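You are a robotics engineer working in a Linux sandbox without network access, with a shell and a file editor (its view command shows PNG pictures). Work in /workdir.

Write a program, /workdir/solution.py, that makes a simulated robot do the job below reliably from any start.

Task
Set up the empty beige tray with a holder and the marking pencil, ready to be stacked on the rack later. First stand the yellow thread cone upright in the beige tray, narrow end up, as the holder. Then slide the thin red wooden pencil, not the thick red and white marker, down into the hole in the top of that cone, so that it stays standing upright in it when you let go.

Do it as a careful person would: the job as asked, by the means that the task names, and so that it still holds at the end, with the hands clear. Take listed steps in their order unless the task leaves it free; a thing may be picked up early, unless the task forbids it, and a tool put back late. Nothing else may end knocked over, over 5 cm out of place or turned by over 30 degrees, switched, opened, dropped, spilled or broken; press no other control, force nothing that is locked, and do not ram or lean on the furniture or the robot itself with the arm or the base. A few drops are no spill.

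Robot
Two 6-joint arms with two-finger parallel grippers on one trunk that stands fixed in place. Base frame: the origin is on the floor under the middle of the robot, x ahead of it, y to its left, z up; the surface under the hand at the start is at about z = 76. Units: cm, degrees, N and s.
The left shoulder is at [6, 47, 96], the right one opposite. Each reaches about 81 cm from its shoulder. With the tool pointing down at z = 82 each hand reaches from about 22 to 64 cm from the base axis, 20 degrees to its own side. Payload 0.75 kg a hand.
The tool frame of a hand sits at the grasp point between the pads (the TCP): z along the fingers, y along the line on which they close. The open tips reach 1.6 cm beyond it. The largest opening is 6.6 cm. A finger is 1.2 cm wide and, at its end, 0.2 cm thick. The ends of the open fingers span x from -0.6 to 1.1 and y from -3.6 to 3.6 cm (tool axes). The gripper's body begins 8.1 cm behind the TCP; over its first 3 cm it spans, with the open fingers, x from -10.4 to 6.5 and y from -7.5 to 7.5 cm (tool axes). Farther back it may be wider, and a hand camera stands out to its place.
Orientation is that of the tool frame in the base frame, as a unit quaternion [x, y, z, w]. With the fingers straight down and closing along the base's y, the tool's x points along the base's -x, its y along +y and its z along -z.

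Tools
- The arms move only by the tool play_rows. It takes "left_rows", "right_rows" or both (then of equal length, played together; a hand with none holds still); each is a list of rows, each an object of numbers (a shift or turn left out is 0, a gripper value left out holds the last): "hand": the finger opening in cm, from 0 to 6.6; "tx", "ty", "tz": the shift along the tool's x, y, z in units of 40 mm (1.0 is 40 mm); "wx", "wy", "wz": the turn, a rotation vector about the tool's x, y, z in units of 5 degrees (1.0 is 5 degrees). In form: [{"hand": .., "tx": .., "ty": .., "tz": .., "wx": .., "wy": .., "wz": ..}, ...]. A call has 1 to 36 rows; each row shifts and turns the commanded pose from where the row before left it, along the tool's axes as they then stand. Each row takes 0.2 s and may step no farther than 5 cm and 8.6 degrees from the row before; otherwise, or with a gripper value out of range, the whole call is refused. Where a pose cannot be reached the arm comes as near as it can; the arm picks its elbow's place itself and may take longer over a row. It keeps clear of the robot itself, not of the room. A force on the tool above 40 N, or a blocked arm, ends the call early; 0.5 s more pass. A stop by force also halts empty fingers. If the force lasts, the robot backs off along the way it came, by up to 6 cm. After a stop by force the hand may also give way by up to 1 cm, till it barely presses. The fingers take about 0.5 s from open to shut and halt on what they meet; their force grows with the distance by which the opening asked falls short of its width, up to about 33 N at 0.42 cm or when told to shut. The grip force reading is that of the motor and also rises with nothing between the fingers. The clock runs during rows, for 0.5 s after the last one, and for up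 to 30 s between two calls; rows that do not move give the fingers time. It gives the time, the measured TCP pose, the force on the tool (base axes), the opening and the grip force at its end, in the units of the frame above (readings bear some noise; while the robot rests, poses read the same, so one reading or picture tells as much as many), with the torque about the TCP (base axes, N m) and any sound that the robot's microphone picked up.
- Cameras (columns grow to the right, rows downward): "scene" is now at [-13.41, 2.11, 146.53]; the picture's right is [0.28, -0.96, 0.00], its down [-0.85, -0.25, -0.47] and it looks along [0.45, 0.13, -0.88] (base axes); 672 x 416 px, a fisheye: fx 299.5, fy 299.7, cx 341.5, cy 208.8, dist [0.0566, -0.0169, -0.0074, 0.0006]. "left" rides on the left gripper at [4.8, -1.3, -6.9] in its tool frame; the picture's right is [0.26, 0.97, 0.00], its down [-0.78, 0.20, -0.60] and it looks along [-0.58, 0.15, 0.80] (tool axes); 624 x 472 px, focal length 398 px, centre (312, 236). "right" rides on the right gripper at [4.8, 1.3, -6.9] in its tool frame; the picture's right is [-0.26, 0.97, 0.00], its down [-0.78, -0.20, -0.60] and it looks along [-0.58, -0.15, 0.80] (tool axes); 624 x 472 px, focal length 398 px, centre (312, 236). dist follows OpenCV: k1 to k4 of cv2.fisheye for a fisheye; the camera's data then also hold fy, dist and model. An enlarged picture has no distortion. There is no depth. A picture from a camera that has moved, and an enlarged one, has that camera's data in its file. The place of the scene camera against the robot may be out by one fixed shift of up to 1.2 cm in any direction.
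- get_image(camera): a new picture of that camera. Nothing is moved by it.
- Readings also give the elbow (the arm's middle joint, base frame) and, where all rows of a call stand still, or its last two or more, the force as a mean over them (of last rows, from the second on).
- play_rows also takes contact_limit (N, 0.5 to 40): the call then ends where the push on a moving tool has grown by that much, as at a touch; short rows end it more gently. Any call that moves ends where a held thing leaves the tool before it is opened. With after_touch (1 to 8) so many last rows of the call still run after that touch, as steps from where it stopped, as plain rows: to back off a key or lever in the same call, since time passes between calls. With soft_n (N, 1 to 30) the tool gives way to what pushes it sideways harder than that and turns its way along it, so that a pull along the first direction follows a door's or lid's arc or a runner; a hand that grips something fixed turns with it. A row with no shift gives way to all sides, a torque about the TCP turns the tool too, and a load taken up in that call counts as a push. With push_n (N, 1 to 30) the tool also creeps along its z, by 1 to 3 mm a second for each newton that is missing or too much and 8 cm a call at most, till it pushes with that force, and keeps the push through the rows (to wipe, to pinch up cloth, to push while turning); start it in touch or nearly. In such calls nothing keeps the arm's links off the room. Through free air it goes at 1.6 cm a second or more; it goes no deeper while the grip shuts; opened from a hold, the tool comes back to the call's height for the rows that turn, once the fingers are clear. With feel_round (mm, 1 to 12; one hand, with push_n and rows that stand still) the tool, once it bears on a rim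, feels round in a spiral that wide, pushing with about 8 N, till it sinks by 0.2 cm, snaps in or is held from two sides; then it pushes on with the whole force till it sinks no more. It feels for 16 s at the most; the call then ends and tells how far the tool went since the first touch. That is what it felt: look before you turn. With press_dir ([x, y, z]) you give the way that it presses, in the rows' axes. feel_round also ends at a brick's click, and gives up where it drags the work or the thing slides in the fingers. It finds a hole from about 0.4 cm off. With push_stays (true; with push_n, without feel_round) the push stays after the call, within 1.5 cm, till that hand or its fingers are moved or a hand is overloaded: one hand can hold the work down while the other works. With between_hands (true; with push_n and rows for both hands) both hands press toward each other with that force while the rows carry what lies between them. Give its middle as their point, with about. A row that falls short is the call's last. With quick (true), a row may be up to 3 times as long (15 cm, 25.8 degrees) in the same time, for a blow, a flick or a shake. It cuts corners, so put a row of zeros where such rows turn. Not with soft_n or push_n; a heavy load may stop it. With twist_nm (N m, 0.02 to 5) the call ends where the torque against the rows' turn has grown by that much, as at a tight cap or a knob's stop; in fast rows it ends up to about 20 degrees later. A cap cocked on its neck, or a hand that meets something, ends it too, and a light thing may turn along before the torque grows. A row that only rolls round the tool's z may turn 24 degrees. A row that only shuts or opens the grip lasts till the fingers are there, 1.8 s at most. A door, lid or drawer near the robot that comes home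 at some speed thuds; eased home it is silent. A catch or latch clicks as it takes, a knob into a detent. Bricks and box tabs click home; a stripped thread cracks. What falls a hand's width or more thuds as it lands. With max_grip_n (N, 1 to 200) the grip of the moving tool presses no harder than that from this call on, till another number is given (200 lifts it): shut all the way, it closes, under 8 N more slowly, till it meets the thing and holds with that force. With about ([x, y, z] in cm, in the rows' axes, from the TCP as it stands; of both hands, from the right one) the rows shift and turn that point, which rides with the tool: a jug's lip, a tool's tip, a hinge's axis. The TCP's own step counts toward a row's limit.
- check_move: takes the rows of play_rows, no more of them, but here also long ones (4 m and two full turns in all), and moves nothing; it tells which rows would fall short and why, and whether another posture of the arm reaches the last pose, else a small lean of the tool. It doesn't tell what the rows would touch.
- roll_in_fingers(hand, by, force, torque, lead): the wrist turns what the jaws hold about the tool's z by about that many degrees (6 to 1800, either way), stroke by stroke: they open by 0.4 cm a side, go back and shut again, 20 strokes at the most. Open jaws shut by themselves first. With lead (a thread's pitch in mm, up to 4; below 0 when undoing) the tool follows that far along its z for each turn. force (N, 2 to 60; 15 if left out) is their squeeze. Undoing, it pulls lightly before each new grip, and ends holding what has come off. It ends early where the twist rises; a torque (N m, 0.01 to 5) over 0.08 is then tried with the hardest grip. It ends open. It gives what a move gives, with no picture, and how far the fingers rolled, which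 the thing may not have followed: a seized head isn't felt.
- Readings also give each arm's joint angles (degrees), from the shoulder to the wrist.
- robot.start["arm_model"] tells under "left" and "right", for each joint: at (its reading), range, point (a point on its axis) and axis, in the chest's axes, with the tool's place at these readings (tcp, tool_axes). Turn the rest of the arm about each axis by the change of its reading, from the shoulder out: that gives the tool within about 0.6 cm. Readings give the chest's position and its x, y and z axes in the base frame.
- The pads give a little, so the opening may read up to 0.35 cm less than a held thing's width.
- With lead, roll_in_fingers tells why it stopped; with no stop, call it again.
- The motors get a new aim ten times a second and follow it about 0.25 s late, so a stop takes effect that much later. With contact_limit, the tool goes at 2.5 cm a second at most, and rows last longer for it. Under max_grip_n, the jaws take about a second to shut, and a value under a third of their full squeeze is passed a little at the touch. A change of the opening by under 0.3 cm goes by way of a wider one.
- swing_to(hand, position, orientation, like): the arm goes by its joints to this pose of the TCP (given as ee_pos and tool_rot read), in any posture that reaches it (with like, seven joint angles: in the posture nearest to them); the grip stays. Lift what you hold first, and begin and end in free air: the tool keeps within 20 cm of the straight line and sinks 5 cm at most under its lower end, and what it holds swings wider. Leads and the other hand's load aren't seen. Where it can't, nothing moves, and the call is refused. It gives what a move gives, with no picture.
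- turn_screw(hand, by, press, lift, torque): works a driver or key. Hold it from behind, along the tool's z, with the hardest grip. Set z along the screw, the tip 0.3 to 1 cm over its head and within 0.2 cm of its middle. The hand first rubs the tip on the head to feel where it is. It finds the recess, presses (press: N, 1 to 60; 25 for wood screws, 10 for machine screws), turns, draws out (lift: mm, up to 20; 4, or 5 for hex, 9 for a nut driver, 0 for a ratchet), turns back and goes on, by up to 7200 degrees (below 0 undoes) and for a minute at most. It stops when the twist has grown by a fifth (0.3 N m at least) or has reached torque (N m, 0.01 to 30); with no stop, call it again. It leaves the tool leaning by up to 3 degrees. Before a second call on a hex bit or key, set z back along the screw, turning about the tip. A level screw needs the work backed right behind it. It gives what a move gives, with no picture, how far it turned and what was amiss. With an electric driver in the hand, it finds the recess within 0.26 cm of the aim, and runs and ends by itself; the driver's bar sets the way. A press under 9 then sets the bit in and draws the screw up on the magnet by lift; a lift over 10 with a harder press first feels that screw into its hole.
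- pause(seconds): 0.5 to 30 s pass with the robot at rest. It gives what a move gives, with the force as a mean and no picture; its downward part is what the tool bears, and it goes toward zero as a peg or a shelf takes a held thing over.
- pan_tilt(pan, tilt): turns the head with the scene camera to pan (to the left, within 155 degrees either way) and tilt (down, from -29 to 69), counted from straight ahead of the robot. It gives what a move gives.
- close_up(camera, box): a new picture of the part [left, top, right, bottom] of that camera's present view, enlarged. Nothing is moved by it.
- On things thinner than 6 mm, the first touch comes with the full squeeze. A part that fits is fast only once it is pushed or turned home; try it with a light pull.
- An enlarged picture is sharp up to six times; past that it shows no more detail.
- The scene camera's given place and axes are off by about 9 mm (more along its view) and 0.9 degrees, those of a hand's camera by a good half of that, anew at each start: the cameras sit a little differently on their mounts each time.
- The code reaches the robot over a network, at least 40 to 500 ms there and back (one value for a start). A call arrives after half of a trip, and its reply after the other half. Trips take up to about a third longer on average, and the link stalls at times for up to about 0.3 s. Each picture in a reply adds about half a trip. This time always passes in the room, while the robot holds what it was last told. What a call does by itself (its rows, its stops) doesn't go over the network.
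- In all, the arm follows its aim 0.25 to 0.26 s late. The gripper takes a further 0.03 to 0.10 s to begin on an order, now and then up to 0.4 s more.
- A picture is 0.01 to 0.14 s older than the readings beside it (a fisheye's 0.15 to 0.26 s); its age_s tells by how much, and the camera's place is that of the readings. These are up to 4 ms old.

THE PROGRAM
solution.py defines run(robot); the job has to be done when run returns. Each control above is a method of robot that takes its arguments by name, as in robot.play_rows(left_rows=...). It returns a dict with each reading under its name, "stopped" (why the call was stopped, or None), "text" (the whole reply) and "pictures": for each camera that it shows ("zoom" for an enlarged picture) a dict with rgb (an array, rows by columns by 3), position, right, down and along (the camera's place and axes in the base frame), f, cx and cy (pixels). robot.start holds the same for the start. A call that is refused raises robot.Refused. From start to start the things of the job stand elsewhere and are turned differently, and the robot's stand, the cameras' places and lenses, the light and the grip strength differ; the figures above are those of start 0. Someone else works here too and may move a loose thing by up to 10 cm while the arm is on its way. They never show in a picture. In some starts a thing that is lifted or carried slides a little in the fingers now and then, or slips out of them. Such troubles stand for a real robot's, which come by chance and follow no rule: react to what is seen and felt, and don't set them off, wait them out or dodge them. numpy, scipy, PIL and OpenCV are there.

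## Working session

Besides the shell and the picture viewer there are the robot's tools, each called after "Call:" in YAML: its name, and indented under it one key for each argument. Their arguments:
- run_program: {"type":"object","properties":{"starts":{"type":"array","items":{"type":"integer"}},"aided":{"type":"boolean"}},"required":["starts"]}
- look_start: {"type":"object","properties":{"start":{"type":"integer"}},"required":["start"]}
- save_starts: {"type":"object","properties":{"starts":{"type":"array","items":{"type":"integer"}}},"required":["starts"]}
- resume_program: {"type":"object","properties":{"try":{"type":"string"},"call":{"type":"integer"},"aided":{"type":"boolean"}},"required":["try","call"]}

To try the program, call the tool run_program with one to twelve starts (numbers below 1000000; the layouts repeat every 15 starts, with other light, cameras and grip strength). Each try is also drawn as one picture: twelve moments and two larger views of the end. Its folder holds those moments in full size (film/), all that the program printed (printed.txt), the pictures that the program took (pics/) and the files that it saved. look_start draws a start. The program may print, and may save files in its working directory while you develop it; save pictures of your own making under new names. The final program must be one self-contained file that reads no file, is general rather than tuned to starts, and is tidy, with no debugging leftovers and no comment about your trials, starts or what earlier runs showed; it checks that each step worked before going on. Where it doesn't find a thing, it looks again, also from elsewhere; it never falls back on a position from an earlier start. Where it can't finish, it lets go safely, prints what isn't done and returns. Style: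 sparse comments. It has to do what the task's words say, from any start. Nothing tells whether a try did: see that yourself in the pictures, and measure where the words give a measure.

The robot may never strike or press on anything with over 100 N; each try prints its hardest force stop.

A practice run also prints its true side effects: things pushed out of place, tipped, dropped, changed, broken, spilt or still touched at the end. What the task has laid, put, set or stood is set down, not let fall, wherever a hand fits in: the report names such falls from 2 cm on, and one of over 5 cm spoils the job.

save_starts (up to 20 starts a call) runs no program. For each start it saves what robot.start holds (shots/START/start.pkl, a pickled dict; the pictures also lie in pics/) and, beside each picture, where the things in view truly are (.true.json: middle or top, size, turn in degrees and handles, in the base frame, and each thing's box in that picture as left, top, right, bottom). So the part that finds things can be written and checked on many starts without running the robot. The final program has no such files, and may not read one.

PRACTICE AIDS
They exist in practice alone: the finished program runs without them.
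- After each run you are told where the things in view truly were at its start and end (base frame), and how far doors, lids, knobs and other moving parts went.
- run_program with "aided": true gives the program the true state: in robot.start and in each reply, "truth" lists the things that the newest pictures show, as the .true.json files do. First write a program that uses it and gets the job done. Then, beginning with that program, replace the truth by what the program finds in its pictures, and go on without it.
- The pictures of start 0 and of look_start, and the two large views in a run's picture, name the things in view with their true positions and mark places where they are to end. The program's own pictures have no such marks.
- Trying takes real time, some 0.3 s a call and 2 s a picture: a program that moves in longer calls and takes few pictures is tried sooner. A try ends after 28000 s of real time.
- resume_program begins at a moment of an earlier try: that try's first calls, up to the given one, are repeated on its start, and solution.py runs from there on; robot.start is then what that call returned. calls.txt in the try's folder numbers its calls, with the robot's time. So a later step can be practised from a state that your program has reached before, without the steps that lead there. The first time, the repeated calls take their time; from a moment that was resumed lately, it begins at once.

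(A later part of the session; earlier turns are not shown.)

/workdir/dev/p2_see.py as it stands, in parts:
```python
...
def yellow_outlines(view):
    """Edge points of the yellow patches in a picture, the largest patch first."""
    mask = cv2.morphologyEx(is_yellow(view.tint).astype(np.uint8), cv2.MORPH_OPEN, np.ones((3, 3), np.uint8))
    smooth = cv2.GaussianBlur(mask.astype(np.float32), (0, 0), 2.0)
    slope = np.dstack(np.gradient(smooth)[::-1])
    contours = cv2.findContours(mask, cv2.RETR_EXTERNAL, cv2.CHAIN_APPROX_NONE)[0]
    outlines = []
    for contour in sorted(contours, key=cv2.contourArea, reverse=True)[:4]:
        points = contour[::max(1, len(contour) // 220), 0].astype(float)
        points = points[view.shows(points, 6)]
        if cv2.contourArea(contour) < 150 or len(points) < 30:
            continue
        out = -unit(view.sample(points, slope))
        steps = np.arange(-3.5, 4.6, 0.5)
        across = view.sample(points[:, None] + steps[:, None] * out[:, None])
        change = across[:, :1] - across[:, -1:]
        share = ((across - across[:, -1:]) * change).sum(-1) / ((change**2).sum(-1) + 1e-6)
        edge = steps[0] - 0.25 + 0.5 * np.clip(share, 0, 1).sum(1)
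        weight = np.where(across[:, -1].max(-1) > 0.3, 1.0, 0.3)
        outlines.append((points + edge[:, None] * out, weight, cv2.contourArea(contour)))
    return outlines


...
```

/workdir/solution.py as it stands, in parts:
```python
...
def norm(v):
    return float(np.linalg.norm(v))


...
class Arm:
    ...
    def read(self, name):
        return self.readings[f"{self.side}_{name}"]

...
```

```bash
cd /workdir && cat dev/p4_job.py; cat dev/harness.py
```

```text
class Job:
    def __init__(self, robot):
        readings = dict(robot.start)
        self.arms = [Arm(robot, readings, side) for side in ("right", "left")]
        self.eyes = self.table = self.tray = self.cone = self.pencil = None
        self.cone_set_down = False
        self.cone_done = False
        self.load = self.holder = self.held = self.glimpse = self.ground = None
        self.robot = robot

    def step(self):
        """Looks at the table and does the next thing that is missing; true once nothing is."""
        self.survey()
        self.cone_done = self.cone_set_down and self.cone.tilt < 6 and self.tray.inside(self.cone.foot) > 3.3
        if not self.cone_done:
            if self.pencil is not None:
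                self.pencil = self.search(self.find_pencil, self.pencil.at(8.6))
            self.move_cone()
            return False
        if holds_pencil(self.eyes.zoom(self.cone.at(9.0), 11), self.cone):
            return True
        self.pencil = self.search(self.find_pencil, self.pencil and self.pencil.at(8.6))
        if self.pencil is None:
            raise Setback("the pencil is not to be seen")
        grasp = self.plan_pencil()
        if grasp is None:
            self.move_cone(to_free_pencil=True)
        else:
            self.move_pencil(grasp)
        return False

    # Looking

    def looks(self, near):
        if near is not None:
            yield self.eyes.zoom(near, 19), near, 19
        for y in (-12, 22, -40):
            centre = np.array([42.0, y, TABLE])
            yield self.eyes.zoom(centre, 38), centre, 38
        for arm in self.arms:
            for y, way in ((45, 0), (45, 90), (12, 90), (12, 0)):
                p, way = np.array([30.0, -y * arm.sign, 106.0]), heading(way * arm.sign)
                arm.travel(p, frame(-UP, -way), within=3)
                yield self.eyes.view(arm.side), at_height(p, TABLE) + 15 * way, 28
            arm.park()

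    def search(self, find, near):
        """Looks where a thing was, then over the table, then through the hands' cameras."""
        found = next(filter(None, (find(*look) for look in self.looks(near))), None)
        for arm in self.arms:
            arm.park()
        return found

    def find_cone(self, view, centre, half):
        cone = find_cone(view)
        return cone and (half > 20 and find_cone(self.eyes.zoom(cone.at(5.6), 11)) or cone)

    def find_tray(self, view, centre, half):
        tray, clearness = find_tray(view, centre, half)
        return tray if clearness > 0.35 else None

    def find_pencil(self, view, centre, half):
        fits = []
        for stroke in red_strokes(view, centre, half):
            from_hand = view.p[2] < 130
            closer = view if from_hand else self.eyes.zoom(stroke.at(8.6), 13)
            fits.append(lying_pencil(closer, stroke, 2.5, self.tray))
            if fits[-1][1] > 12:
                break
        pencil, match = max(fits, key=lambda fit: fit[1], default=(None, 0.0))
        return pencil if match > (11 if half < 20 else 7) else None

    def survey(self):
        for arm in self.arms:
            arm.park()
        self.eyes = self.eyes or Eyes(self.robot)
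        self.table = Table(self.eyes.view("scene"))
        self.cone = self.search(self.find_cone, self.cone and self.cone.at(5.6))
        if self.cone is None:
            raise Setback("the yellow cone is not to be seen")
        self.tray = self.search(self.find_tray, self.tray and self.tray.centre)
        if self.tray is None:
            raise Setback("the beige tray is not to be seen")

    def calibrate(self, error):
        error = flat(error)
        self.eyes.shift += error
        self.tray.centre += error
        self.table.grid += error
        if self.table.lamp is not None:
            self.table.lamp += error

    # Room to move

    def clearance(self, pose, opening, cone=None):
        """The least gap between the hand and the table, the tray's rim, the lamp and the cone."""
        middles, radii = hand_balls(*pose, opening)
        z = middles[:, 2] - TABLE
        gaps = [np.where(radii > 2, z, 99), np.hypot(self.tray.inside(middles), np.maximum(z - TRAY_RIM, 0)),
                FAR_LIMIT - middles[:, 0]]
        if self.table.lamp is not None:
            gaps.append(np.hypot(np.maximum(apart(middles, self.table.lamp) - 5.8, 0), np.maximum(z - 3.5, 0)))
            gaps += [apart(middles, self.table.lamp + [x, 0, 0]) - 2.5 for x in (-1.5, 2, 6, 10, 14)]
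        if cone is not None:
            gaps += [np.linalg.norm(middles - cone.at(h), axis=1) - r for h, r in ((2, 3.3), (5.5, 3), (9.4, 2.7))]
        return (np.min(gaps, axis=0) - radii).min()

    def possible(self, arm, poses, opening, cone=None, gap=0.5):
        return all(arm.joints(*pose) is not None and self.clearance(pose, opening, cone) > gap for pose in poses)

    def room(self):
        rod = self.cone if self.load is None else getattr(self, self.load)
        return np.minimum(self.table.room(rod), -self.tray.inside(self.table.grid))

    def clear_spot(self, *arms):
        """The roomiest place on the table that these arms reach."""
        grid = self.table.grid
        score = np.minimum(self.room(), 11) - np.maximum(0, 31 - grid[..., 0]) - 0.03 * apart(grid, arms[0].p)
        if self.table.lamp is not None:
            score -= 0.7 * np.maximum(0, 21 - apart(grid, self.table.lamp))
        for arm in arms:
            score -= 0.5 * np.maximum(0, np.abs(apart(grid, arm.shoulder) - 43) - 8)
        return grid[np.unravel_index(score.argmax(), score.shape)].copy()

    def free_for_cone(self, place):
        room = self.room().flat[apart(self.table.grid, place).argmin()]
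        return room > 3.8 or self.tray.inside(place) > 4.3 or apart(place, self.cone.foot) < 1.5

    # The cone

    def cone_goals(self, to_free_pencil):
        """Places in the tray, the middle first, that leave a fallen pencil free."""
        offsets = sorted(product((0, -3, 3, -5.3, 5.3), (0, -2.3, 2.3)), key=lambda offset: np.hypot(*offset))
        goals = [Rod(self.tray.centre + euler("Z", self.tray.yaw) @ [*offset, TRAY_FLOOR], UP) for offset in offsets]
        if self.pencil is None:
            return goals
        goals = [goal for goal in goals if apart(self.pencil.at(np.arange(18.0)), goal.foot).min() > 4.3]
        freeing = [goal for goal in goals if next(self.pencil_grasps(goal), None)]
        return freeing if to_free_pencil else freeing or goals

    def cone_grasps(self, arm, to_stand=True):
        if self.cone.tilt < 45:
            for offset, pitch in product((0, 20, -20), (135, 120, 150, 110, 165, 180)):
                yield Grasp(arm, 7.4, heading(arm.bearing(self.cone.foot) + offset), pitch)
        else:
            ways = product((125, 115, 135, 105), [0]) if to_stand else product((90, 70, 110), (0, 180))
            for lean, (pitch, flip) in product((0, 12, -12), ways):
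                yield Grasp(arm, 6.8, turn(lean * self.cone.axis) @ -UP, pitch, flip)

    def cone_moves(self, to_free_pencil):
        """Grasps and goals: into the tray, or else to a place from which that can be done."""
        arms = sorted(self.arms, key=lambda arm: apart(self.cone.foot, arm.shoulder) - 10 * arm.sign)
        for goal in self.cone_goals(to_free_pencil):
            yield from ((grasp, goal) for arm in arms for grasp in self.cone_grasps(arm))
        for arm in [] if to_free_pencil else arms:
            spot = self.clear_spot(arm) if self.cone.tilt > 45 else self.clear_spot(*arms)
            if self.cone.tilt > 45 or apart(spot, self.cone.foot) > 5:
                yield from ((grasp, Rod(spot, UP)) for grasp in self.cone_grasps(arm))
            for way in (120, -120) if self.cone.tilt > 45 else ():
                axis = unit(heading(arm.bearing(spot) + way) - 0.1 * UP)
                yield from ((grasp, Rod(spot + 3.1 * UP - 5 * axis, axis)) for grasp in self.cone_grasps(arm, False))

    def cone_pose(self, arm, held, goal):
        return placing(held, goal, heading(arm.bearing(goal.foot)) if goal.tilt < 45 else -UP)

    def move_cone(self, to_free_pencil=False):
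        checks = 0
        for grasp, goal in self.cone_moves(to_free_pencil):
            arm = grasp.arm
            p, R = self.cone_pose(arm, grasp.held, goal)
            poses = [grasp.pose(self.cone, 9.5), grasp.pose(self.cone), (p + CARRY_GAP * UP, R), (p, R)]
            if self.possible(arm, poses, OPEN) and checks < 40:
                checks += 1
                if arm.can_pass(arm.route(*poses[0]) + poses[1:], OPEN):
                    break
        else:
            raise Setback("the pencil is out of reach" if to_free_pencil else "the cone is out of reach")
        uncalibrated = self.eyes.shift.copy()
        self.take_cone(grasp)
        goal = Rod(goal.foot + self.eyes.shift - uncalibrated, goal.axis)
        self.carry_cone(goal)
        if self.tray.inside(goal.foot) > 0:
            self.follow_tray(goal)
        self.lower_cone()

    def take_cone(self, grasp):
        arm, cone = grasp.arm, self.cone
        arm.grip(OPEN, max_grip_n=16)
        arm.travel(*grasp.pose(cone, 9.5))
        for back, leeway in ((9.5, 7.0), (4.5, 1.8), (0.3, 1.3), (0.3, 1.3), (0.3, 1.3)):
            seen = track_cone(self.eyes.view(arm.side), cone)
            error = seen and seen.at(grasp.height) - cone.at(grasp.height)
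            if seen is None or norm(error) > leeway:
                raise Setback("the cone is not where the hand expected it")
            from_above = back == 9.5 and find_cone(self.eyes.zoom(cone.at(5.6), 12))
            if from_above:
                if norm(from_above.at(5.6) - cone.at(5.6)) > 1.2:
                    raise Setback("the cone has been moved")
                self.calibrate(error)
            self.cone = cone = Rod(cone.foot + error, cone.axis)
            p, R = grasp.pose(cone, back)
            if norm(p - arm.p) > 0.5:
                arm.reach(p, R, within=0.25, speed=1.2)
            elif back < 1:
                break
        arm.grip(0)
        self.load, self.holder, self.held = "cone", arm, cone.seen_from(*arm.pose).centred()
        self.ground, self.cone_set_down = underside(self.held.carried_to(*arm.pose)), False
        if not 3.9 < arm.width < 5.7:
            raise Setback("the fingers did not close on the cone's body")
        self.glimpse = self.cone_in_hand()
        if cone.tilt > 6:
            self.held, self.ground = self.glimpse, underside(self.glimpse.carried_to(*arm.pose))

    def cone_in_hand(self):
        arm = self.holder
        seen = track_cone(self.eyes.view(arm.side), self.held.carried_to(*arm.pose), 20.0)
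        if seen is None or arm.width < 1.5:
            raise Setback("the cone has left the fingers")
        return seen.seen_from(*arm.pose).centred()

    def cone_slid(self):
        seen = self.cone_in_hand()
        slid = norm(seen.at(7.0) - self.glimpse.at(7.0)) > 0.9 or angle(seen.axis, self.glimpse.axis) > 6
        if slid:
            self.held = self.glimpse = seen
        return slid

    def carry_cone(self, goal):
        """Carries the cone low over the table, with a look at it after every stretch."""
        arm = self.holder
        for _ in range(30):
            p, R = self.cone_pose(arm, self.held, goal)
            end = arm.nearest(p + CARRY_GAP * UP, arm.angles(p, R), elbow=0.0)
            way, swing = apart(end[0], arm.p), arm.turn_to(end)
            lifted = underside(self.held.carried_to(*arm.pose)) > self.ground + CARRY_GAP - 0.7
            if lifted and way < 0.7 and swing < 4:
                return
            p, R = arm.line(arm.pose, end, [lifted / max(1.0, way / 5, swing / 25)])[0]
            arm.move(p + UP * (self.ground + CARRY_GAP - underside(self.held.carried_to(p, R))), R, speed=1.0, spin=5.0)
            if self.cone_slid():
                cone = self.held.carried_to(*arm.pose)
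                if cone.tilt < 15 and self.free_for_cone(cone.foot):
                    raise Setback("the cone has slid in the fingers")
        raise Setback("the cone could not be carried to its place")

    def follow_tray(self, goal):
        """Makes sure that the tray is under the cone before it is lowered."""
        offset = goal.foot - self.tray.centre
        for _ in range(3):
            view = self.eyes.zoom(self.tray.centre + 3 * UP, 24)
            tray, clearness = find_tray(view, self.tray.centre, 26)
            self.tray = tray if clearness > 0.25 else self.tray
            cone = self.held.carried_to(*self.holder.pose)
            seen = track_cone(view, cone, 2.0)
            if seen:
                self.calibrate(cone.at(3.0) - view.along_ray(seen.at(3.0), cone.at(3.0)[2]))
            goal = Rod(self.tray.centre + offset, UP)
            if apart(goal.foot, cone.foot) < 1.3:
                return
            if self.holder.joints(*self.cone_pose(self.holder, self.held, goal)) is None:
                raise Setback("the tray has been moved")
            self.carry_cone(goal)

    def lower_cone(self):
        arm = self.holder
        gap = underside(self.held.carried_to(*arm.pose)) - self.ground
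        if gap > 1.6:
            arm.move(arm.p - (gap - 1.3) * UP, speed=0.6)
        arm.press_down()
        self.cone = self.held.carried_to(*arm.pose)
        self.cone_set_down = True
        self.release(OPEN)

    def release(self, opening):
        self.load = None
        self.holder.grip(opening)
        self.back_off(self.holder)

    def back_off(self, arm):
        way = -9 * arm.R[:, 2]
        arm.move(*arm.nearest(arm.p + at_height(way, max(way[2] + 2, 7)), arm.angles(*arm.pose)), speed=1.5)

    # The pencil

    def insertion_poses(self, arm, held, cone):
        """Tool poses with the pencil's point over the hole, for which the way down is free too."""
        for offset in (12, 0, 25, -12):
            facing = heading(arm.bearing(cone.foot) + offset * arm.sign)
            p, R = placing(held, Rod(cone.at(CONE_HEIGHT + 3.5), UP), facing)
            low = p - UP * min(CONE_HEIGHT + 3.5, p[2] - cone.at(CONE_HEIGHT + 1.5)[2])
            if self.possible(arm, [(p, R), (low, R)], 0.8, cone, 0.0) and arm.can_pass([(p, R), (low, R)]):
                yield p, R

    def pencil_grasps(self, cone):
        """Square holds near the eraser first; the others serve to move the pencil to a better place."""
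        heights = {14.2: 0, 15.2: 1, 13.2: 1.2, 8.6: 5, 11.5: 5.1, 5.5: 5.2, 3.0: 5.3}
        pitches = {90: 0, 105: 1.1, 120: 2.2, 75: 3, 60: 6}
        leans = {0: 0, 10: 7, -10: 7, 18: 14, -18: 14}

        def cost(grasp, lean):
            p, R = grasp.pose(self.pencil)
            return (max(heights[grasp.height], 5.5 * bool(grasp.flip)) + pitches[grasp.pitch] + leans[lean]
                    + max(0, 50 - grasp.arm.elbow(p, R)) / 6 + apart(p, grasp.arm.shoulder) / 100 - grasp.arm.sign / 2)

        ways = [(Grasp(arm, height, turn(lean * self.pencil.axis) @ -UP, pitch, flip, 1.2), lean)
                for arm, height, pitch, lean, flip in product(self.arms, heights, pitches, leans, (0, 180))]
        for grasp, _ in sorted(ways, key=lambda way: cost(*way)):
            if self.has_room(grasp, cone, 0.5) and self.clearance(self.hover(grasp), OPEN, cone) > 0.5:
                yield grasp

    def has_room(self, grasp, cone, gap):
        return self.possible(grasp.arm, [grasp.pose(self.pencil, back) for back in (0, 3)], PENCIL_OPENING, cone, gap)

    def hover(self, grasp):
        p, R = grasp.pose(self.pencil, 11)
        return grasp.arm.nearest(p + 3 * R[:, 0], grasp.arm.angles(p, R))

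    def way_down(self, grasp, margin):
        """The last poses of a grasp, with a margin toward the robot's body."""
        p, R = grasp.pose(self.pencil)
        return [(p, R), (p - [margin, 0, 0.3], R)]

    def plan_pencil(self):
        for grasp in islice(self.pencil_grasps(self.cone), 200):
            if grasp.arm.can_pass(grasp.arm.route(*self.hover(grasp)) + self.way_down(grasp, 0.8), PENCIL_OPENING):
                return grasp
        return None

    def move_pencil(self, grasp):
        arm = self.take_pencil(self.approach_pencil(grasp))
        spot = self.clear_spot(arm)
        arm.move(*arm.nearest(at_height(arm.p, TABLE + 17), arm.angles(*arm.pose)), speed=2.0)
        arm.move(*arm.nearest(at_height(spot, TABLE + 17), arm.angles(*arm.pose)), speed=2.0)
        if self.held.foot[0] > 10:
            arm.move(arm.p, arm.posed(arm.p, 180))
            upright = placing(self.held, Rod(at_height(spot, TABLE + 15), UP), heading(arm.bearing(spot)))
            arm.move(*upright, spin=6.0)
            self.check_swivel()
            self.insert_pencil()
        else:
            self.lay_pencil()

    def sight_pencil(self, arm, slack):
        seen, match = lying_pencil(self.eyes.view(arm.side), self.pencil, slack, self.tray)
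        if match < 3 or angle(seen.axis, self.pencil.axis) > 14:
            raise Setback("the pencil is not where the hand expected it")
        self.pencil = seen

    def approach_pencil(self, grasp):
        """Brings the hand over the pencil; picks another grasp where the closer look calls for it."""
        arm = grasp.arm
        for _ in range(4):
            arm.grip(OPEN, max_grip_n=200)
            arm.travel(*self.hover(grasp))
            self.sight_pencil(arm, 5.0)
            if self.has_room(grasp, self.cone, 0.2) and arm.can_pass(self.way_down(grasp, 0.5), PENCIL_OPENING):
                return grasp
            grasp = self.plan_pencil()
            if grasp is None or grasp.arm is not arm:
                break
        raise Setback("the pencil cannot be taken from here")

    def take_pencil(self, grasp):
        arm = grasp.arm
        for height, slack in ((3.0, 1.5), (2.0, 1.0), (0.7, None)):
            p, R = grasp.pose(self.pencil)
            if not self.has_room(grasp, self.cone, -0.2):
                raise Setback("the pencil has been moved")
            arm.reach(p + height * UP, R, within=0.25, speed=1.5)
            if slack:
                self.sight_pencil(arm, slack)
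        if abs(arm.R[2, 1]) > 0.1:
            arm.grip(1.7)
        arm.press_down()
        arm.grip(0)
        if not 0.35 < arm.width < 0.95:
            raise Setback("the fingers did not close on the pencil")
        self.load, self.holder, self.held = "pencil", arm, grasp.held
        arm.reach(arm.p + 3 * UP, within=1.0, speed=1.0)
        self.check_grip()
        return arm

    def check_grip(self):
        if self.holder.width < 0.3:
            raise Setback("the pencil has left the fingers")

    def check_swivel(self):
        """Finds out whether the pencil has turned about the line on which the fingers close."""
        self.check_grip()
        p, R = self.holder.pose
        view = self.eyes.zoom(p - 5 * UP, 18)
        pivot = self.held.at(-self.held.foot @ self.held.axis)

        def turned(Q):
            return Rod(pivot + Q @ (self.held.foot - pivot), Q @ self.held.axis)

        guesses = [turned(euler("Y", -swivel)).carried_to(p, R) for swivel in range(-30, 101, 10)]
        traces = [(*trace_pencil(view, guess, 3.0, (1.5, 12.0)), guess) for guess in guesses]
        normal, clearness, guess = max(traces, key=lambda trace: trace[1])
        if clearness < 0.5:
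            raise Setback("the pencil is not to be seen in the fingers")
        axis = crossing([(normal, view.p), (R[:, 1], p)], guess).axis @ R
        if angle(axis, self.held.axis) > 10:
            self.held = turned(turn_onto(self.held.axis, axis))

    def insert_pencil(self):
        arm = self.holder
        watcher = next(other for other in self.arms if other is not arm)
        for _ in range(4):
            pose = next(self.insertion_poses(arm, self.held, self.cone), None)
            if pose is None or norm(self.held.foot) < 11:
                raise Setback("the pencil cannot be put in as it is held")
            way = -75 * arm.sign
            place = self.cone.at(CONE_HEIGHT + 17) - 19 * heading(way)
            watcher.travel(place, euler("ZYZ", [way, 159, -15 * arm.sign]), within=1.5)
            arm.reach(*pose, within=0.6, speed=2.0)
            if self.lower_pencil(watcher):
                self.release(3.5)
                return
            self.draw_pencil_out()
            self.cone = find_cone(self.eyes.zoom(self.cone.at(5.6), 20)) or self.cone
            if self.cone.tilt > 6 or self.tray.inside(self.cone.foot) < 3.3:
                raise Setback("the cone no longer stands in the tray")
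        raise Setback("the pencil would not go into the hole")

    def watch_pencil(self, watcher, sightings, slack):
        """The pencil against the cone; `sightings` holds the cone as each of the two cameras saw it."""
        self.check_grip()
        views = [self.eyes.zoom(self.cone.at(CONE_HEIGHT + 3), 16), self.eyes.view(watcher.side)]
        cones = [track_cone(view, self.cone) for view in views]
        if not all(cones):
            return None
        hole = views[0].along_ray(cones[0].at(CONE_HEIGHT), self.cone.at(CONE_HEIGHT)[2])
        if apart(hole, self.cone.foot) > 2.5:
            return None
        sightings[:] = sightings or cones
        views = [view.aligned(seen, self.cone) for view, seen in zip(views, sightings)]
        guess = self.held.carried_to(*self.holder.pose)
        pencil = standing_pencil(views, guess, slack, self.cone)
        if pencil is None:
            return guess if guess.foot[2] < hole[2] - 4 else None
        self.held = pencil.seen_from(*self.holder.pose)
        return pencil

    def lower_pencil(self, watcher):
        """Steers the point into the hole and the pencil down to the tray; false where that fails."""
        arm, hole, sightings, lag = self.holder, self.cone.at(CONE_HEIGHT), [], 0.0
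        for look in range(18):
            pencil = self.watch_pencil(watcher, sightings, 1.5 if look else 3.5)
            if pencil is None:
                return False
            height = (pencil.foot - hole) @ pencil.axis
            miss = norm(pencil.at(-height) - hole)
            if height < -0.2 and miss > 0.6:
                return False
            if height < -6.3:
                arm.press_down()
                return self.held.carried_to(*arm.pose).foot[2] < hole[2] - 8
            if height > -0.2:
                sightings.clear()
                straight = pencil.tilt < 2.5 or look > 5
                aimed = straight and miss < (0.27 if height < 1.9 else 0.7)
                goal = (-1.8 if height < 1.9 else 1.3) if aimed else np.clip(height, 1.1, 2.5)
            else:
                goal = max(height - 3.0, -7.3)
            axis = pencil.axis if pencil.tilt < (1.5 if height > 1.6 else 3.0) else UP
            R = turn_onto(pencil.axis, axis) @ arm.R
            p = hole + goal * axis - R @ self.held.foot
            if goal > 0:
                arm.reach(p, R, within=0.2, speed=0.6, spin=3.0)
                continue
            arm.move(p, R, speed=0.6, spin=3.0)
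            lag += arm.p[2] - p[2]
            if lag > 4:
                arm.move(arm.p + lag * UP)
                return False
        return False

    def draw_pencil_out(self):
        arm = self.holder
        pencil = self.held.carried_to(*arm.pose)
        depth = self.cone.at(CONE_HEIGHT + 3.5)[2] - pencil.foot[2]
        if depth > 0 and pencil.tilt < 20:
            arm.reach(arm.p + depth * pencil.axis, within=0.6, speed=1.0)

    def lay_pencil(self):
        """Lays the pencil on a clear spot; where it hangs askew, the hand goes down round its point."""
        arm = self.holder
        self.draw_pencil_out()
        inserters = [other for other in self.arms if apart(self.cone.foot, other.shoulder) < 78]
        spot = self.clear_spot(arm, *([] if arm in inserters else inserters))
        R = frame(-UP, heading(-90 * arm.sign))
        length, way = norm(self.held.foot), R[:, 0] * (1 if self.held.foot[0] > -4 else -1)
        hang = max(0.0, np.arctan2(self.held.axis @ R.T @ UP, -self.held.axis @ R.T @ way))
        end = spot + (8.6 - length) * way + 2.4 * UP
        arm.move(*arm.nearest(at_height(spot, max(arm.p[2], TABLE + 17)), arm.angles(*arm.pose)), speed=2.0)
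        arm.move(*arm.nearest(arm.p, arm.angles(spot, R)))
        arc = [end + length * ((1 - np.cos(a)) * way + np.sin(a) * UP) for a in np.linspace(hang, 0, 2 + int(hang * 4))]
        for p in [arc[0] + 3 * UP, *arc]:
            arm.move(p, R, speed=1.2)
        arm.press_down()
        self.pencil = Rod(at_height(spot, TABLE + 0.4) + 8.6 * way, -way)
        self.release(PENCIL_OPENING)

    # Setbacks

    def let_go(self):
        """Sets down what is held, opens the hands and takes them away."""
        if self.load:
            with suppress(Setback):
                self.holder.play([{}] * 3)
        if self.load == "pencil" and self.holder.width > 0.3:
            with suppress(Setback):
                self.lay_pencil()
        elif self.load == "cone" and self.holder.width > 2:
            cone = self.held.carried_to(*self.holder.pose)
            if not self.free_for_cone(cone.foot) and underside(cone) > self.ground + 1:
                with suppress(Setback):
                    self.carry_cone(Rod(self.clear_spot(self.holder), UP))
            with suppress(Setback):
                self.lower_cone()
        self.load = None
        for arm in self.arms:
            with suppress(Setback):
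                if arm.width < OPEN - 0.5:
                    arm.grip(PENCIL_OPENING if arm.p[2] < TABLE + 4 and arm.width < 3 else OPEN)
            with suppress(Setback):
                if arm.p[2] < TRAVEL_HEIGHT - 5:
                    self.back_off(arm)


def run(robot):
    job = Job(robot)
    for _ in range(ATTEMPTS):
        try:
            if job.step():
                print("Done: the cone stands in the tray and the pencil stands in the cone.")
                return
        except (Setback, robot.Refused, ValueError) as setback:
            print(f"Setback: {setback}")
            job.let_go()
    with suppress(Setback):
        for arm in job.arms:
            arm.park()
    if not job.cone_done:
        print("Not done: the cone does not stand in the tray.")
    print("Not done: the pencil does not stand in the cone.")


# ---- development harness ----
import traceback as _tb, functools as _ft
np.set_printoptions(precision=2, suppress=True, linewidth=200)
_log = []
_state = dict(n=0, T={}, t=0)
def _f(x):
    if isinstance(x, Rod): return f'Rod({np.round(x.foot,2)},{np.round(x.axis,2)},tilt {x.tilt:.1f})'
    if isinstance(x, Grasp): return f'Grasp({x.arm.side},h{x.height},side{np.round(x.side,2)},p{x.pitch},f{x.flip},roll{x.roll and round(x.roll)})'
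    if isinstance(x, Tray): return f'Tray({np.round(x.centre,1)},{x.yaw})'
    if isinstance(x, Arm): return x.side
    if isinstance(x, (tuple, list)): return '(' + ','.join(map(_f, x)) + ')'
    if isinstance(x, np.ndarray): return str(np.round(x, 2)) if x.size <= 3 else '.'
    if isinstance(x, float): return f'{x:.2f}'
    if isinstance(x, (View, Job)): return ''
    return str(x)
def _L(s): _log.append(f"{_state['n']:3d} {_state['t']:5.1f} {s}")
class _Proxy:
    def __init__(s, r): s._r = r; s.start = r.start; s.Refused = r.Refused
    def __getattr__(s, name):
        f = getattr(s._r, name)
        def call(**k):
            r = f(**k); _state['n'] += 1; _state['t'] = r.get('time_s', _state['t'])
            for t in r.get('truth', []):
                n = t['name']
                if n == 'thread cone' and t['centre'][2] > 87 and t['centre'][1] > 22 and t['centre'][0] > 52: continue
                if n in ('thread cone', 'pencil', 'button tray'):
                    v = (t['centre'], t['yaw'], t['tilt']); o = _state['T'].get(n)
                    if o is None or norm(np.array(o[0]) - v[0]) > 0.25 or abs(o[2] - v[2]) > 2:
                        _state['T'][n] = v; _L(f'      T {n} {v}')
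            if name == 'play_rows':
                sd = 'left' if 'left_rows' in k else 'right'; rows = k[sd + '_rows']
                o = {a: b for a, b in k.items() if 'rows' not in a and a != 'press_dir'}
                _L(f"    > {sd[0]} n{len(rows)} {rows[0].get('hand','')} {o or ''} p{r[sd+'_ee_pos']} F{r[sd+'_force']} w{r[sd+'_grip_width']} q{np.round(r[sd+'_joint angles']).astype(int).tolist()} {r['stopped'] or ''} {'SHORT' if 'short' in r['text'] else ''} {[l for l in r['text'].splitlines() if 'sound' in l.lower() or 'heard' in l.lower()] or ''}")
            if name == 'check_move' and 'short' in r['text']: _L('    ? ' + r['text'][:200])
            return r
        return call
def _wrap(owner, name):
    f = owner[name] if isinstance(owner, dict) else getattr(owner, name)
    @_ft.wraps(f)
    def g(*a, **k):
        if not isinstance(owner, dict): _L(f'{name}({",".join(filter(None,map(_f,a)))})')
        r = f(*a, **k)
        if r is not None or isinstance(owner, dict): _L(f'  {name} -> {_f(r)}')
        return r
    if isinstance(owner, dict): owner[name] = g
    else: setattr(owner, name, g)
for _n in 'find_cone track_cone find_tray lying_pencil standing_pencil holds_pencil'.split(): _wrap(globals(), _n)
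for _n in 'survey calibrate clear_spot take_cone cone_slid carry_cone follow_tray lower_cone plan_pencil take_pencil approach_pencil check_swivel insert_pencil lower_pencil draw_pencil_out lay_pencil let_go release'.split():
    if hasattr(Job, _n): _wrap(Job, _n)
_run, _print = run, print
def print(*a): _L('PRINT ' + ' '.join(map(str, a))); _print(*a)
def run(robot):
    try: _run(_Proxy(robot))
    except BaseException: _log.append(_tb.format_exc()); raise
    finally: open('log.txt', 'w').write('\n'.join(_log) + '\n')
```

```bash
cd /workdir && python3 - <<'E'
p='dev/p2_see.py'
s=open(p).read()
old="""        weight = np.where(across[:, -1].max(-1) > 0.3, 1.0, 0.3)
"""
new="""        contrast = np.clip(np.linalg.norm(change[:, 0], axis=1) / 0.12 - 0.5, 0.01, 1)
        weight = contrast * np.where(across[:, -1].max(-1) > 0.3, 1.0, 0.3)
"""
assert old in s
open(p,'w').write(s.replace(old,new))
E
./build && wc -l solution.py && cp -r dev dev_bak1
```

```text
1385 solution.py
1385 solution.py
```

Call:
run_program:
  starts: [109,119,104,108,121,122,123,124,125,126,127,134]
  aided: true

```text
start 109: the program ran to its end; ended at 169 s after 120 calls; force stops 0; side effects: none; picture: runs/023_start109/film.png
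truly, at the start (base frame, cm): thread cone middle [40.0, -21.8, 81.8], turned -114.0 degrees; button tray middle [34.3, -2.8, 77.0], turned 140.0 degrees; pencil middle [43.2, -33.6, 76.4], turned 151.0 degrees; lamp gooseneck middle [67.8, -45.7, 92.3], turned to 0.2 degrees (shut 0.0, open -30.0); test swatch middle [56.0, 8.0, 76.0]; pocket facing middle [56.5, -7.0, 76.0]; thread cone middle [58.0, 24.0, 88.2], turned 90.0 degrees; marker pen middle [37.5, -61.3, 76.9], turned 90.0 degrees; lamp button middle [61.1, -44.5, 79.7], slid to -0.0 (shut 0.0, open 0.2); table drawer middle [42.7, -9.0, 66.2], slid to 0.0 (shut 0.0, open 22.0); gooseneck lamp middle [59.5, -44.5, 77.7], turned 90.0 degrees
truly, at the end (base frame, cm): thread cone middle [34.7, -2.6, 82.2], turned -98.0 degrees; button tray middle [34.3, -2.8, 77.0], turned 140.0 degrees; pencil middle [34.6, -2.7, 85.0], turned 2.0 degrees; marker pen middle [37.5, -61.3, 76.9], turned 90.0 degrees; lamp gooseneck middle [67.8, -45.7, 92.3], turned to 0.2 degrees (shut 0.0, open -30.0)
truly, parts that move: lamp gooseneck turns from 0 (shut) to -30 (open) degrees: 0.2 at the start, 0.2 to 0.2 on the way, 0.2 at the end; lamp button slides from 0 (shut) to 2 (open) mm: -0 at the start, -0 to -0 on the way, -0 at the end; table drawer slides from 0 (shut) to 220 (open) mm: 0 at the start, 0 to 0 on the way, 0 at the end; presser foot lifter turns from 0 (shut) to 70 (open) degrees: -0 at the start, -0 to -0 on the way, -0 at the end; presser foot slides from -1 (shut) to 11 (open) mm: 0.1 at the start, 0.1 to 0.1 on the way, 0.1 at the end; needle bar slides from 0 (shut) to 31 (open) mm: 0 at the start, 0 to 0 on the way, 0 at the end; lamp head turns from 0 (shut) to 40 (open) degrees: 0 at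 the start, 0 to 0 on the way, 0 at the end
Done: the cone stands in the tray and the pencil stands in the cone.

start 119: the program ran to its end; ended at 220 s after 154 calls; force stops 0; side effects: none; picture: runs/023_start119/film.png
truly, at the start (base frame, cm): thread cone middle [41.7, -8.1, 81.8], turned -70.0 degrees; button tray middle [36.1, 14.5, 77.0], turned -168.0 degrees; pencil middle [45.3, -21.1, 76.4], turned -61.0 degrees; pocket facing middle [56.5, 8.0, 76.0]; table drawer middle [42.7, 6.0, 66.2], slid to 0.0 (shut 0.0, open 22.0); marker pen middle [37.5, -46.8, 76.9], turned 90.0 degrees; pocket piece middle [56.5, -8.0, 76.0]; lamp gooseneck middle [67.8, -30.7, 92.3], turned to 0.2 degrees (shut 0.0, open -30.0); test swatch middle [56.0, 23.0, 76.0]
truly, at the end (base frame, cm): thread cone middle [37.7, 14.2, 82.2], turned -78.0 degrees; button tray middle [36.1, 14.5, 77.0], turned -168.0 degrees; pencil middle [37.8, 14.2, 85.0], turned 178.0 degrees; marker pen middle [37.5, -46.8, 76.9], turned 90.0 degrees; thread cone middle [58.0, 39.0, 88.2], turned 90.0 degrees
truly, parts that move: table drawer slides from 0 (shut) to 220 (open) mm: 0 at the start, 0 to 0 on the way, 0 at the end; lamp gooseneck turns from 0 (shut) to -30 (open) degrees: 0.2 at the start, 0.2 to 0.2 on the way, 0.2 at the end; lamp button slides from 0 (shut) to 2 (open) mm: -0 at the start, -0 to -0 on the way, -0 at the end; presser foot lifter turns from 0 (shut) to 70 (open) degrees: -0 at the start, -0 to -0 on the way, -0 at the end
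Done: the cone stands in the tray and the pencil stands in the cone.

start 104: the program ran to its end; ended at 194 s after 159 calls; force stops 0; side effects: none; picture: runs/023_start104/film.png
truly, at the start (base frame, cm): thread cone middle [41.7, -8.1, 81.8], turned -70.0 degrees; button tray middle [36.1, 14.5, 77.0], turned -168.0 degrees; pencil middle [45.3, -21.1, 76.4], turned -61.0 degrees; lamp gooseneck middle [67.8, -30.7, 92.3], turned to 0.2 degrees (shut 0.0, open -30.0); lamp button middle [61.1, -29.5, 79.7], slid to -0.0 (shut 0.0, open 0.2); marker pen middle [37.5, -46.8, 76.9], turned 90.0 degrees; gooseneck lamp middle [59.5, -29.5, 77.7], turned 90.0 degrees; pocket piece middle [56.5, -8.0, 76.0]; pattern weight middle [56.0, -45.0, 78.2], turned 90.0 degrees; pocket facing middle [56.5, 8.0, 76.0]
truly, at the end (base frame, cm): thread cone middle [35.9, 15.2, 82.2], turned -59.0 degrees; button tray middle [36.1, 14.5, 77.0], turned -168.0 degrees; pencil middle [35.6, 15.1, 85.0], turned 171.0 degrees; marker pen middle [37.5, -46.8, 76.9], turned 90.0 degrees; thread cone middle [58.0, 39.0, 88.2], turned 90.0 degrees
truly, parts that move: lamp gooseneck turns from 0 (shut) to -30 (open) degrees: 0.2 at the start, 0.2 to 0.2 on the way, 0.2 at the end; lamp button slides from 0 (shut) to 2 (open) mm: -0 at the start, -0 to -0 on the way, -0 at the end; table drawer slides from 0 (shut) to 220 (open) mm: 0 at the start, 0 to 0 on the way, 0 at the end; presser foot lifter turns from 0 (shut) to 70 (open) degrees: -0 at the start, -0 to -0 on the way, -0 at the end
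Setback: the cone is not where the hand expected it
Done: the cone stands in the tray and the pencil stands in the cone.

start 108: the program ran to its end; ended at 219 s after 152 calls; force stops 0; side effects: none; picture: runs/023_start108/film.png
truly, at the start (base frame, cm): thread cone middle [42.1, -3.7, 81.8], turned 64.0 degrees; button tray middle [46.4, 15.5, 77.0], turned -141.0 degrees; pencil middle [52.0, -20.4, 76.4], turned -155.0 degrees; marker pen middle [44.5, -42.0, 76.9], turned 90.0 degrees
truly, at the end (base frame, cm): thread cone middle [46.9, 15.4, 82.2], turned 76.0 degrees; button tray middle [46.5, 15.7, 77.0], turned -141.0 degrees; pencil middle [46.8, 15.3, 85.0], turned 23.0 degrees; marker pen middle [44.5, -42.0, 76.9], turned 90.0 degrees
truly, parts that move: table drawer slides from 0 (shut) to 220 (open) mm: 0 at the start, 0 to 0 on the way, 0 at the end; lamp button slides from 0 (shut) to 2 (open) mm: -0 at the start, -0 to -0 on the way, -0 at the end; lamp gooseneck turns from 0 (shut) to -30 (open) degrees: 0.2 at the start, 0.2 to 0.2 on the way, 0.2 at the end; presser foot lifter turns from 0 (shut) to 70 (open) degrees: -0 at the start, -0 to -0 on the way, -0 at the end; presser foot slides from -1 (shut) to 11 (open) mm: 0.1 at the start, 0.1 to 0.1 on the way, 0.1 at the end; needle bar slides from 0 (shut) to 31 (open) mm: 0 at the start, 0 to 0 on the way, 0 at the end
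Setback: the cone is not where the hand expected it
Done: the cone stands in the tray and the pencil stands in the cone.

start 121: the program ran to its end; ended at 152 s after 119 calls; force stops 0; side effects: none; picture: runs/023_start121/film.png
truly, at the start (base frame, cm): thread cone middle [30.9, -13.5, 81.8], turned 169.0 degrees; button tray middle [30.2, 4.0, 77.0], turned 7.0 degrees; pencil middle [33.5, -24.2, 76.4], turned -167.0 degrees; lamp gooseneck middle [62.8, -40.7, 92.3], turned to 0.2 degrees (shut 0.0, open -30.0); lamp button middle [56.1, -39.5, 79.7], slid to -0.0 (shut 0.0, open 0.2); gooseneck lamp middle [54.5, -39.5, 77.7], turned 90.0 degrees; marker pen middle [32.5, -48.8, 76.9], turned 90.0 degrees; pocket piece middle [51.5, -18.0, 76.0]; pattern weight middle [51.0, -55.0, 78.2], turned 90.0 degrees; pocket facing middle [51.5, -2.0, 76.0]; test swatch middle [51.0, 13.0, 76.0]; thread cone middle [53.0, 29.0, 88.2], turned 90.0 degrees; presser foot lifter middle [75.7, -38.5, 87.8], turned to -0.0 degrees (shut 0.0, open 70.0)
truly, at the end (base frame, cm): thread cone middle [29.6, 4.7, 82.2], turned 177.0 degrees; button tray middle [30.2, 4.0, 77.0], turned 7.0 degrees; pencil middle [29.8, 4.7, 85.0], turned -172.0 degrees; marker pen middle [32.5, -48.8, 76.9], turned 90.0 degrees; thread cone middle [53.0, 29.0, 88.2], turned 90.0 degrees; lamp gooseneck middle [62.8, -40.7, 92.3], turned to 0.2 degrees (shut 0.0, open -30.0); pattern weight middle [51.0, -55.0, 78.2], turned 90.0 degrees; lamp button middle [56.1, -39.5, 79.7], slid to -0.0 (shut 0.0, open 0.2); gooseneck lamp middle [54.5, -39.5, 77.7], turned 90.0 degrees
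truly, parts that move: lamp gooseneck turns from 0 (shut) to -30 (open) degrees: 0.2 at the start, 0.2 to 0.2 on the way, 0.2 at the end; lamp button slides from 0 (shut) to 2 (open) mm: -0 at the start, -0 to -0 on the way, -0 at the end; presser foot lifter turns from 0 (shut) to 70 (open) degrees: -0 at the start, -0 to -0 on the way, -0 at the end
Done: the cone stands in the tray and the pencil stands in the cone.

start 122: the program ran to its end; ended at 201 s after 142 calls; force stops 0; side effects: none; picture: runs/023_start122/film.png
truly, at the start (base frame, cm): thread cone middle [34.8, -1.6, 81.8], turned 99.0 degrees; button tray middle [40.2, 10.8, 77.0], turned -177.0 degrees; pencil middle [33.2, -23.3, 76.4], turned -121.0 degrees; test swatch middle [56.0, 13.0, 76.0]; thread cone middle [58.0, 29.0, 88.2], turned 90.0 degrees; pocket facing middle [56.5, -2.0, 76.0]; table drawer middle [42.7, -4.0, 66.2], slid to 0.0 (shut 0.0, open 22.0)
truly, at the end (base frame, cm): thread cone middle [41.1, 11.7, 82.2], turned 92.0 degrees; button tray middle [40.2, 10.8, 77.0], turned -177.0 degrees; pencil middle [40.9, 11.6, 85.0], turned -94.0 degrees; marker pen middle [37.5, -45.7, 76.9], turned 90.0 degrees; thread cone middle [58.0, 29.0, 88.2], turned 90.0 degrees; pattern weight middle [56.0, -55.0, 78.2], turned 90.0 degrees
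truly, parts that move: table drawer slides from 0 (shut) to 220 (open) mm: 0 at the start, 0 to 0 on the way, 0 at the end; lamp gooseneck turns from 0 (shut) to -30 (open) degrees: 0.2 at the start, 0.2 to 0.2 on the way, 0.2 at the end; lamp button slides from 0 (shut) to 2 (open) mm: -0 at the start, -0 to -0 on the way, -0 at the end
Setback: the cone is not where the hand expected it
Done: the cone stands in the tray and the pencil stands in the cone.

start 123: the program ran to its end; ended at 299 s after 201 calls; force stops 0; side effects: none; picture: runs/023_start123/film.png
truly, at the start (base frame, cm): thread cone middle [42.1, -3.7, 81.8], turned 64.0 degrees; button tray middle [46.4, 15.5, 77.0], turned -141.0 degrees; pencil middle [52.0, -20.4, 76.4], turned -155.0 degrees; marker pen middle [44.5, -42.0, 76.9], turned 90.0 degrees
truly, at the end (base frame, cm): thread cone middle [48.4, 13.6, 82.2], turned -155.0 degrees; button tray middle [46.4, 15.6, 77.0], turned -141.0 degrees; pencil middle [48.4, 13.5, 85.0], turned 73.0 degrees; marker pen middle [44.5, -42.0, 76.9], turned 90.0 degrees
truly, parts that move: table drawer slides from 0 (shut) to 220 (open) mm: 0 at the start, 0 to 0 on the way, 0 at the end; lamp button slides from 0 (shut) to 2 (open) mm: -0 at the start, -0 to -0 on the way, -0 at the end; lamp gooseneck turns from 0 (shut) to -30 (open) degrees: 0.2 at the start, 0.2 to 0.2 on the way, 0.2 at the end; presser foot lifter turns from 0 (shut) to 70 (open) degrees: -0 at the start, -0 to -0 on the way, -0 at the end; presser foot slides from -1 (shut) to 11 (open) mm: 0.1 at the start, 0.1 to 0.1 on the way, 0.1 at the end
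Setback: the cone has slid in the fingers
Setback: the left arm was stopped: stopped in row 7 (left hand): the held thing left the tool; the commanded pose is now the measured one
Done: the cone stands in the tray and the pencil stands in the cone.

start 124: the program ran to its end; ended at 206 s after 123 calls; force stops 0; side effects: none; picture: runs/023_start124/film.png
truly, at the start (base frame, cm): thread cone middle [40.0, -21.8, 81.8], turned -114.0 degrees; button tray middle [34.3, -2.8, 77.0], turned 140.0 degrees; pencil middle [43.2, -33.6, 76.4], turned 151.0 degrees; thread cone middle [58.0, 24.0, 88.2], turned 90.0 degrees; lamp gooseneck middle [67.8, -45.7, 92.3], turned to 0.2 degrees (shut 0.0, open -30.0); full bobbin middle [70.3, 40.0, 76.8], turned 90.0 degrees; marker pen middle [37.5, -61.3, 76.9], turned 90.0 degrees; empty bobbin middle [70.3, 36.8, 76.8], turned 90.0 degrees; bobbin tray middle [72.0, 40.0, 76.8], turned 94.0 degrees; empty bobbin middle [73.7, 43.2, 76.8], turned 90.0 degrees; full bobbin middle [73.7, 40.0, 76.8], turned 90.0 degrees; lamp button middle [61.1, -44.5, 79.7], slid to -0.0 (shut 0.0, open 0.2); full bobbin middle [73.7, 36.8, 76.8], turned 90.0 degrees
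truly, at the end (base frame, cm): thread cone middle [34.6, -2.6, 82.2], turned -102.0 degrees; button tray middle [34.3, -2.8, 77.0], turned 140.0 degrees; pencil middle [34.5, -2.6, 85.0], turned -26.0 degrees; marker pen middle [37.5, -61.3, 76.9], turned 90.0 degrees; lamp gooseneck middle [67.8, -45.7, 92.3], turned to 0.2 degrees (shut 0.0, open -30.0)
truly, parts that move: lamp gooseneck turns from 0 (shut) to -30 (open) degrees: 0.2 at the start, 0.2 to 0.2 on the way, 0.2 at the end; lamp button slides from 0 (shut) to 2 (open) mm: -0 at the start, -0 to -0 on the way, -0 at the end; table drawer slides from 0 (shut) to 220 (open) mm: 0 at the start, 0 to 0 on the way, 0 at the end; presser foot lifter turns from 0 (shut) to 70 (open) degrees: -0 at the start, -0 to -0 on the way, -0 at the end; presser foot slides from -1 (shut) to 11 (open) mm: 0.1 at the start, 0.1 to 0.1 on the way, 0.1 at the end; needle bar slides from 0 (shut) to 31 (open) mm: 0 at the start, 0 to 0 on the way, 0 at the end; lamp head turns from 0 (shut) to 40 (open) degrees: 0 at the start, 0 to 0 on the way, 0 at the end
Setback: the cone is not where the hand expected it
Done: the cone stands in the tray and the pencil stands in the cone.

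start 125: the program ran to its end; ended at 268 s after 228 calls; force stops 0; side effects: none; picture: runs/023_start125/film.png
truly, at the start (base frame, cm): thread cone middle [26.5, -15.8, 81.8], turned 59.0 degrees; button tray middle [31.1, 4.0, 77.0], turned 76.0 degrees; pencil middle [23.0, -33.9, 76.4], turned 81.0 degrees; thread cone middle [53.0, 24.0, 88.2], turned 90.0 degrees; full bobbin middle [65.3, 40.0, 76.8], turned 90.0 degrees; empty bobbin middle [65.3, 36.8, 76.8], turned 90.0 degrees; bobbin tray middle [67.0, 40.0, 76.8], turned 94.0 degrees; empty bobbin middle [68.7, 43.2, 76.8], turned 90.0 degrees; full bobbin middle [68.7, 40.0, 76.8], turned 90.0 degrees; full bobbin middle [68.7, 36.8, 76.8], turned 90.0 degrees; lamp gooseneck middle [62.8, -45.7, 92.3], turned to 0.2 degrees (shut 0.0, open -30.0)
truly, at the end (base frame, cm): thread cone middle [31.1, 4.3, 82.2], turned 76.0 degrees; button tray middle [31.1, 4.0, 77.0], turned 76.0 degrees; pencil middle [31.1, 4.1, 85.0], turned 164.0 degrees; marker pen middle [32.5, -52.8, 76.9], turned 90.0 degrees; lamp gooseneck middle [62.8, -45.7, 92.3], turned to 0.2 degrees (shut 0.0, open -30.0); pattern weight middle [51.0, -60.0, 78.2], turned 90.0 degrees; lamp button middle [56.1, -44.5, 79.7], slid to -0.0 (shut 0.0, open 0.2); thread cone middle [53.0, 24.0, 88.2], turned 90.0 degrees; gooseneck lamp middle [54.5, -44.5, 77.7], turned 90.0 degrees
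truly, parts that move: lamp gooseneck turns from 0 (shut) to -30 (open) degrees: 0.2 at the start, 0.2 to 0.2 on the way, 0.2 at the end; lamp button slides from 0 (shut) to 2 (open) mm: -0 at the start, -0 to -0 on the way, -0 at the end; presser foot lifter turns from 0 (shut) to 70 (open) degrees: -0 at the start, -0 to -0 on the way, -0 at the end
Setback: the cone has been moved
Done: the cone stands in the tray and the pencil stands in the cone.

start 126: the program ran to its end; ended at 221 s after 128 calls; force stops 0; side effects: none; picture: runs/023_start126/film.png
truly, at the start (base frame, cm): thread cone middle [31.7, -12.2, 81.8], turned 38.0 degrees; button tray middle [33.3, 9.7, 77.0], turned 37.0 degrees; pencil middle [36.3, -40.6, 76.4], turned 171.0 degrees; lamp gooseneck middle [62.8, -45.7, 92.3], turned to 0.2 degrees (shut 0.0, open -30.0); thread cone middle [53.0, 24.0, 88.2], turned 90.0 degrees; lamp button middle [56.1, -44.5, 79.7], slid to -0.0 (shut 0.0, open 0.2); marker pen middle [32.5, -52.7, 76.9], turned 90.0 degrees; gooseneck lamp middle [54.5, -44.5, 77.7], turned 90.0 degrees; pocket piece middle [51.5, -23.0, 76.0]; full bobbin middle [65.3, 40.0, 76.8], turned 90.0 degrees; pattern weight middle [51.0, -60.0, 78.2], turned 90.0 degrees; empty bobbin middle [65.3, 36.8, 76.8], turned 90.0 degrees; bobbin tray middle [67.0, 40.0, 76.8], turned 94.0 degrees
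truly, at the end (base frame, cm): thread cone middle [32.9, 10.7, 82.2], turned 60.0 degrees; button tray middle [33.3, 9.8, 77.0], turned 37.0 degrees; pencil middle [32.9, 10.5, 85.0], turned 110.0 degrees; marker pen middle [32.5, -52.7, 76.9], turned 90.0 degrees; lamp gooseneck middle [62.8, -45.7, 92.3], turned to 0.2 degrees (shut 0.0, open -30.0); pattern weight middle [51.0, -60.0, 78.2], turned 90.0 degrees; thread cone middle [53.0, 24.0, 88.2], turned 90.0 degrees; lamp button middle [56.1, -44.5, 79.7], slid to -0.0 (shut 0.0, open 0.2); gooseneck lamp middle [54.5, -44.5, 77.7], turned 90.0 degrees
truly, parts that move: lamp gooseneck turns from 0 (shut) to -30 (open) degrees: 0.2 at the start, 0.2 to 0.2 on the way, 0.2 at the end; lamp button slides from 0 (shut) to 2 (open) mm: -0 at the start, -0 to -0 on the way, -0 at the end; presser foot lifter turns from 0 (shut) to 70 (open) degrees: -0 at the start, -0 to -0 on the way, -0 at the end; presser foot slides from -1 (shut) to 11 (open) mm: 0.1 at the start, 0.1 to 0.1 on the way, 0.1 at the end; needle bar slides from 0 (shut) to 31 (open) mm: 0 at the start, 0 to 0 on the way, 0 at the end; lamp head turns from 0 (shut) to 40 (open) degrees: 0 at the start, 0 to 0 on the way, 0 at the end
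Setback: the cone is not where the hand expected it
Done: the cone stands in the tray and the pencil stands in the cone.

start 127: the program ran to its end; ended at 175 s after 113 calls; force stops 0; side effects: none; picture: runs/023_start127/film.png
truly, at the start (base frame, cm): thread cone middle [40.5, -5.2, 81.8], turned 18.0 degrees; button tray middle [41.9, 14.3, 77.0], turned 88.0 degrees; pencil middle [50.1, -31.8, 76.4], turned 178.0 degrees; pocket piece middle [61.5, -23.0, 76.0]; pocket facing middle [61.5, -7.0, 76.0]; table drawer middle [47.7, -9.0, 66.2], slid to 0.0 (shut 0.0, open 22.0); thread cone middle [63.0, 24.0, 88.2], turned 90.0 degrees; test swatch middle [61.0, 8.0, 76.0]; marker pen middle [42.5, -48.3, 76.9], turned 90.0 degrees
truly, at the end (base frame, cm): thread cone middle [42.5, 13.9, 82.2], turned 27.0 degrees; button tray middle [41.9, 14.3, 77.0], turned 88.0 degrees; pencil middle [42.6, 13.8, 85.0], turned 145.0 degrees; marker pen middle [42.5, -48.3, 76.9], turned 90.0 degrees
truly, parts that move: table drawer slides from 0 (shut) to 220 (open) mm: 0 at the start, 0 to 0 on the way, 0 at the end; lamp gooseneck turns from 0 (shut) to -30 (open) degrees: 0.2 at the start, 0.2 to 0.2 on the way, 0.2 at the end; lamp button slides from 0 (shut) to 2 (open) mm: -0 at the start, -0 to -0 on the way, -0 at the end; presser foot lifter turns from 0 (shut) to 70 (open) degrees: -0 at the start, -0 to -0 on the way, -0 at the end; lamp head turns from 0 (shut) to 40 (open) degrees: 0 at the start, 0 to 0 on the way, 0 at the end; presser foot slides from -1 (shut) to 11 (open) mm: 0.1 at the start, 0.1 to 0.1 on the way, 0.1 at the end
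Done: the cone stands in the tray and the pencil stands in the cone.

start 134: the program ran to its end; ended at 208 s after 143 calls; force stops 0; side effects: none; picture: runs/023_start134/film.png
truly, at the start (base frame, cm): thread cone middle [41.7, -8.1, 81.8], turned -70.0 degrees; button tray middle [36.1, 14.5, 77.0], turned -168.0 degrees; pencil middle [45.3, -21.1, 76.4], turned -61.0 degrees; pocket facing middle [56.5, 8.0, 76.0]; table drawer middle [42.7, 6.0, 66.2], slid to 0.0 (shut 0.0, open 22.0); lamp gooseneck middle [67.8, -30.7, 92.3], turned to 0.2 degrees (shut 0.0, open -30.0); test swatch middle [56.0, 23.0, 76.0]; pocket piece middle [56.5, -8.0, 76.0]
truly, at the end (base frame, cm): thread cone middle [36.8, 14.9, 82.2], turned -53.0 degrees; button tray middle [36.1, 14.5, 77.0], turned -168.0 degrees; pencil middle [36.9, 14.9, 85.0], turned 160.0 degrees; marker pen middle [37.5, -46.8, 76.9], turned 90.0 degrees; thread cone middle [58.0, 39.0, 88.2], turned 90.0 degrees
truly, parts that move: table drawer slides from 0 (shut) to 220 (open) mm: 0 at the start, 0 to 0 on the way, 0 at the end; lamp gooseneck turns from 0 (shut) to -30 (open) degrees: 0.2 at the start, 0.2 to 0.2 on the way, 0.2 at the end; lamp button slides from 0 (shut) to 2 (open) mm: -0 at the start, -0 to -0 on the way, -0 at the end; presser foot lifter turns from 0 (shut) to 70 (open) degrees: -0 at the start, -0 to -0 on the way, -0 at the end
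Setback: the cone is not where the hand expected it
Done: the cone stands in the tray and the pencil stands in the cone.
```

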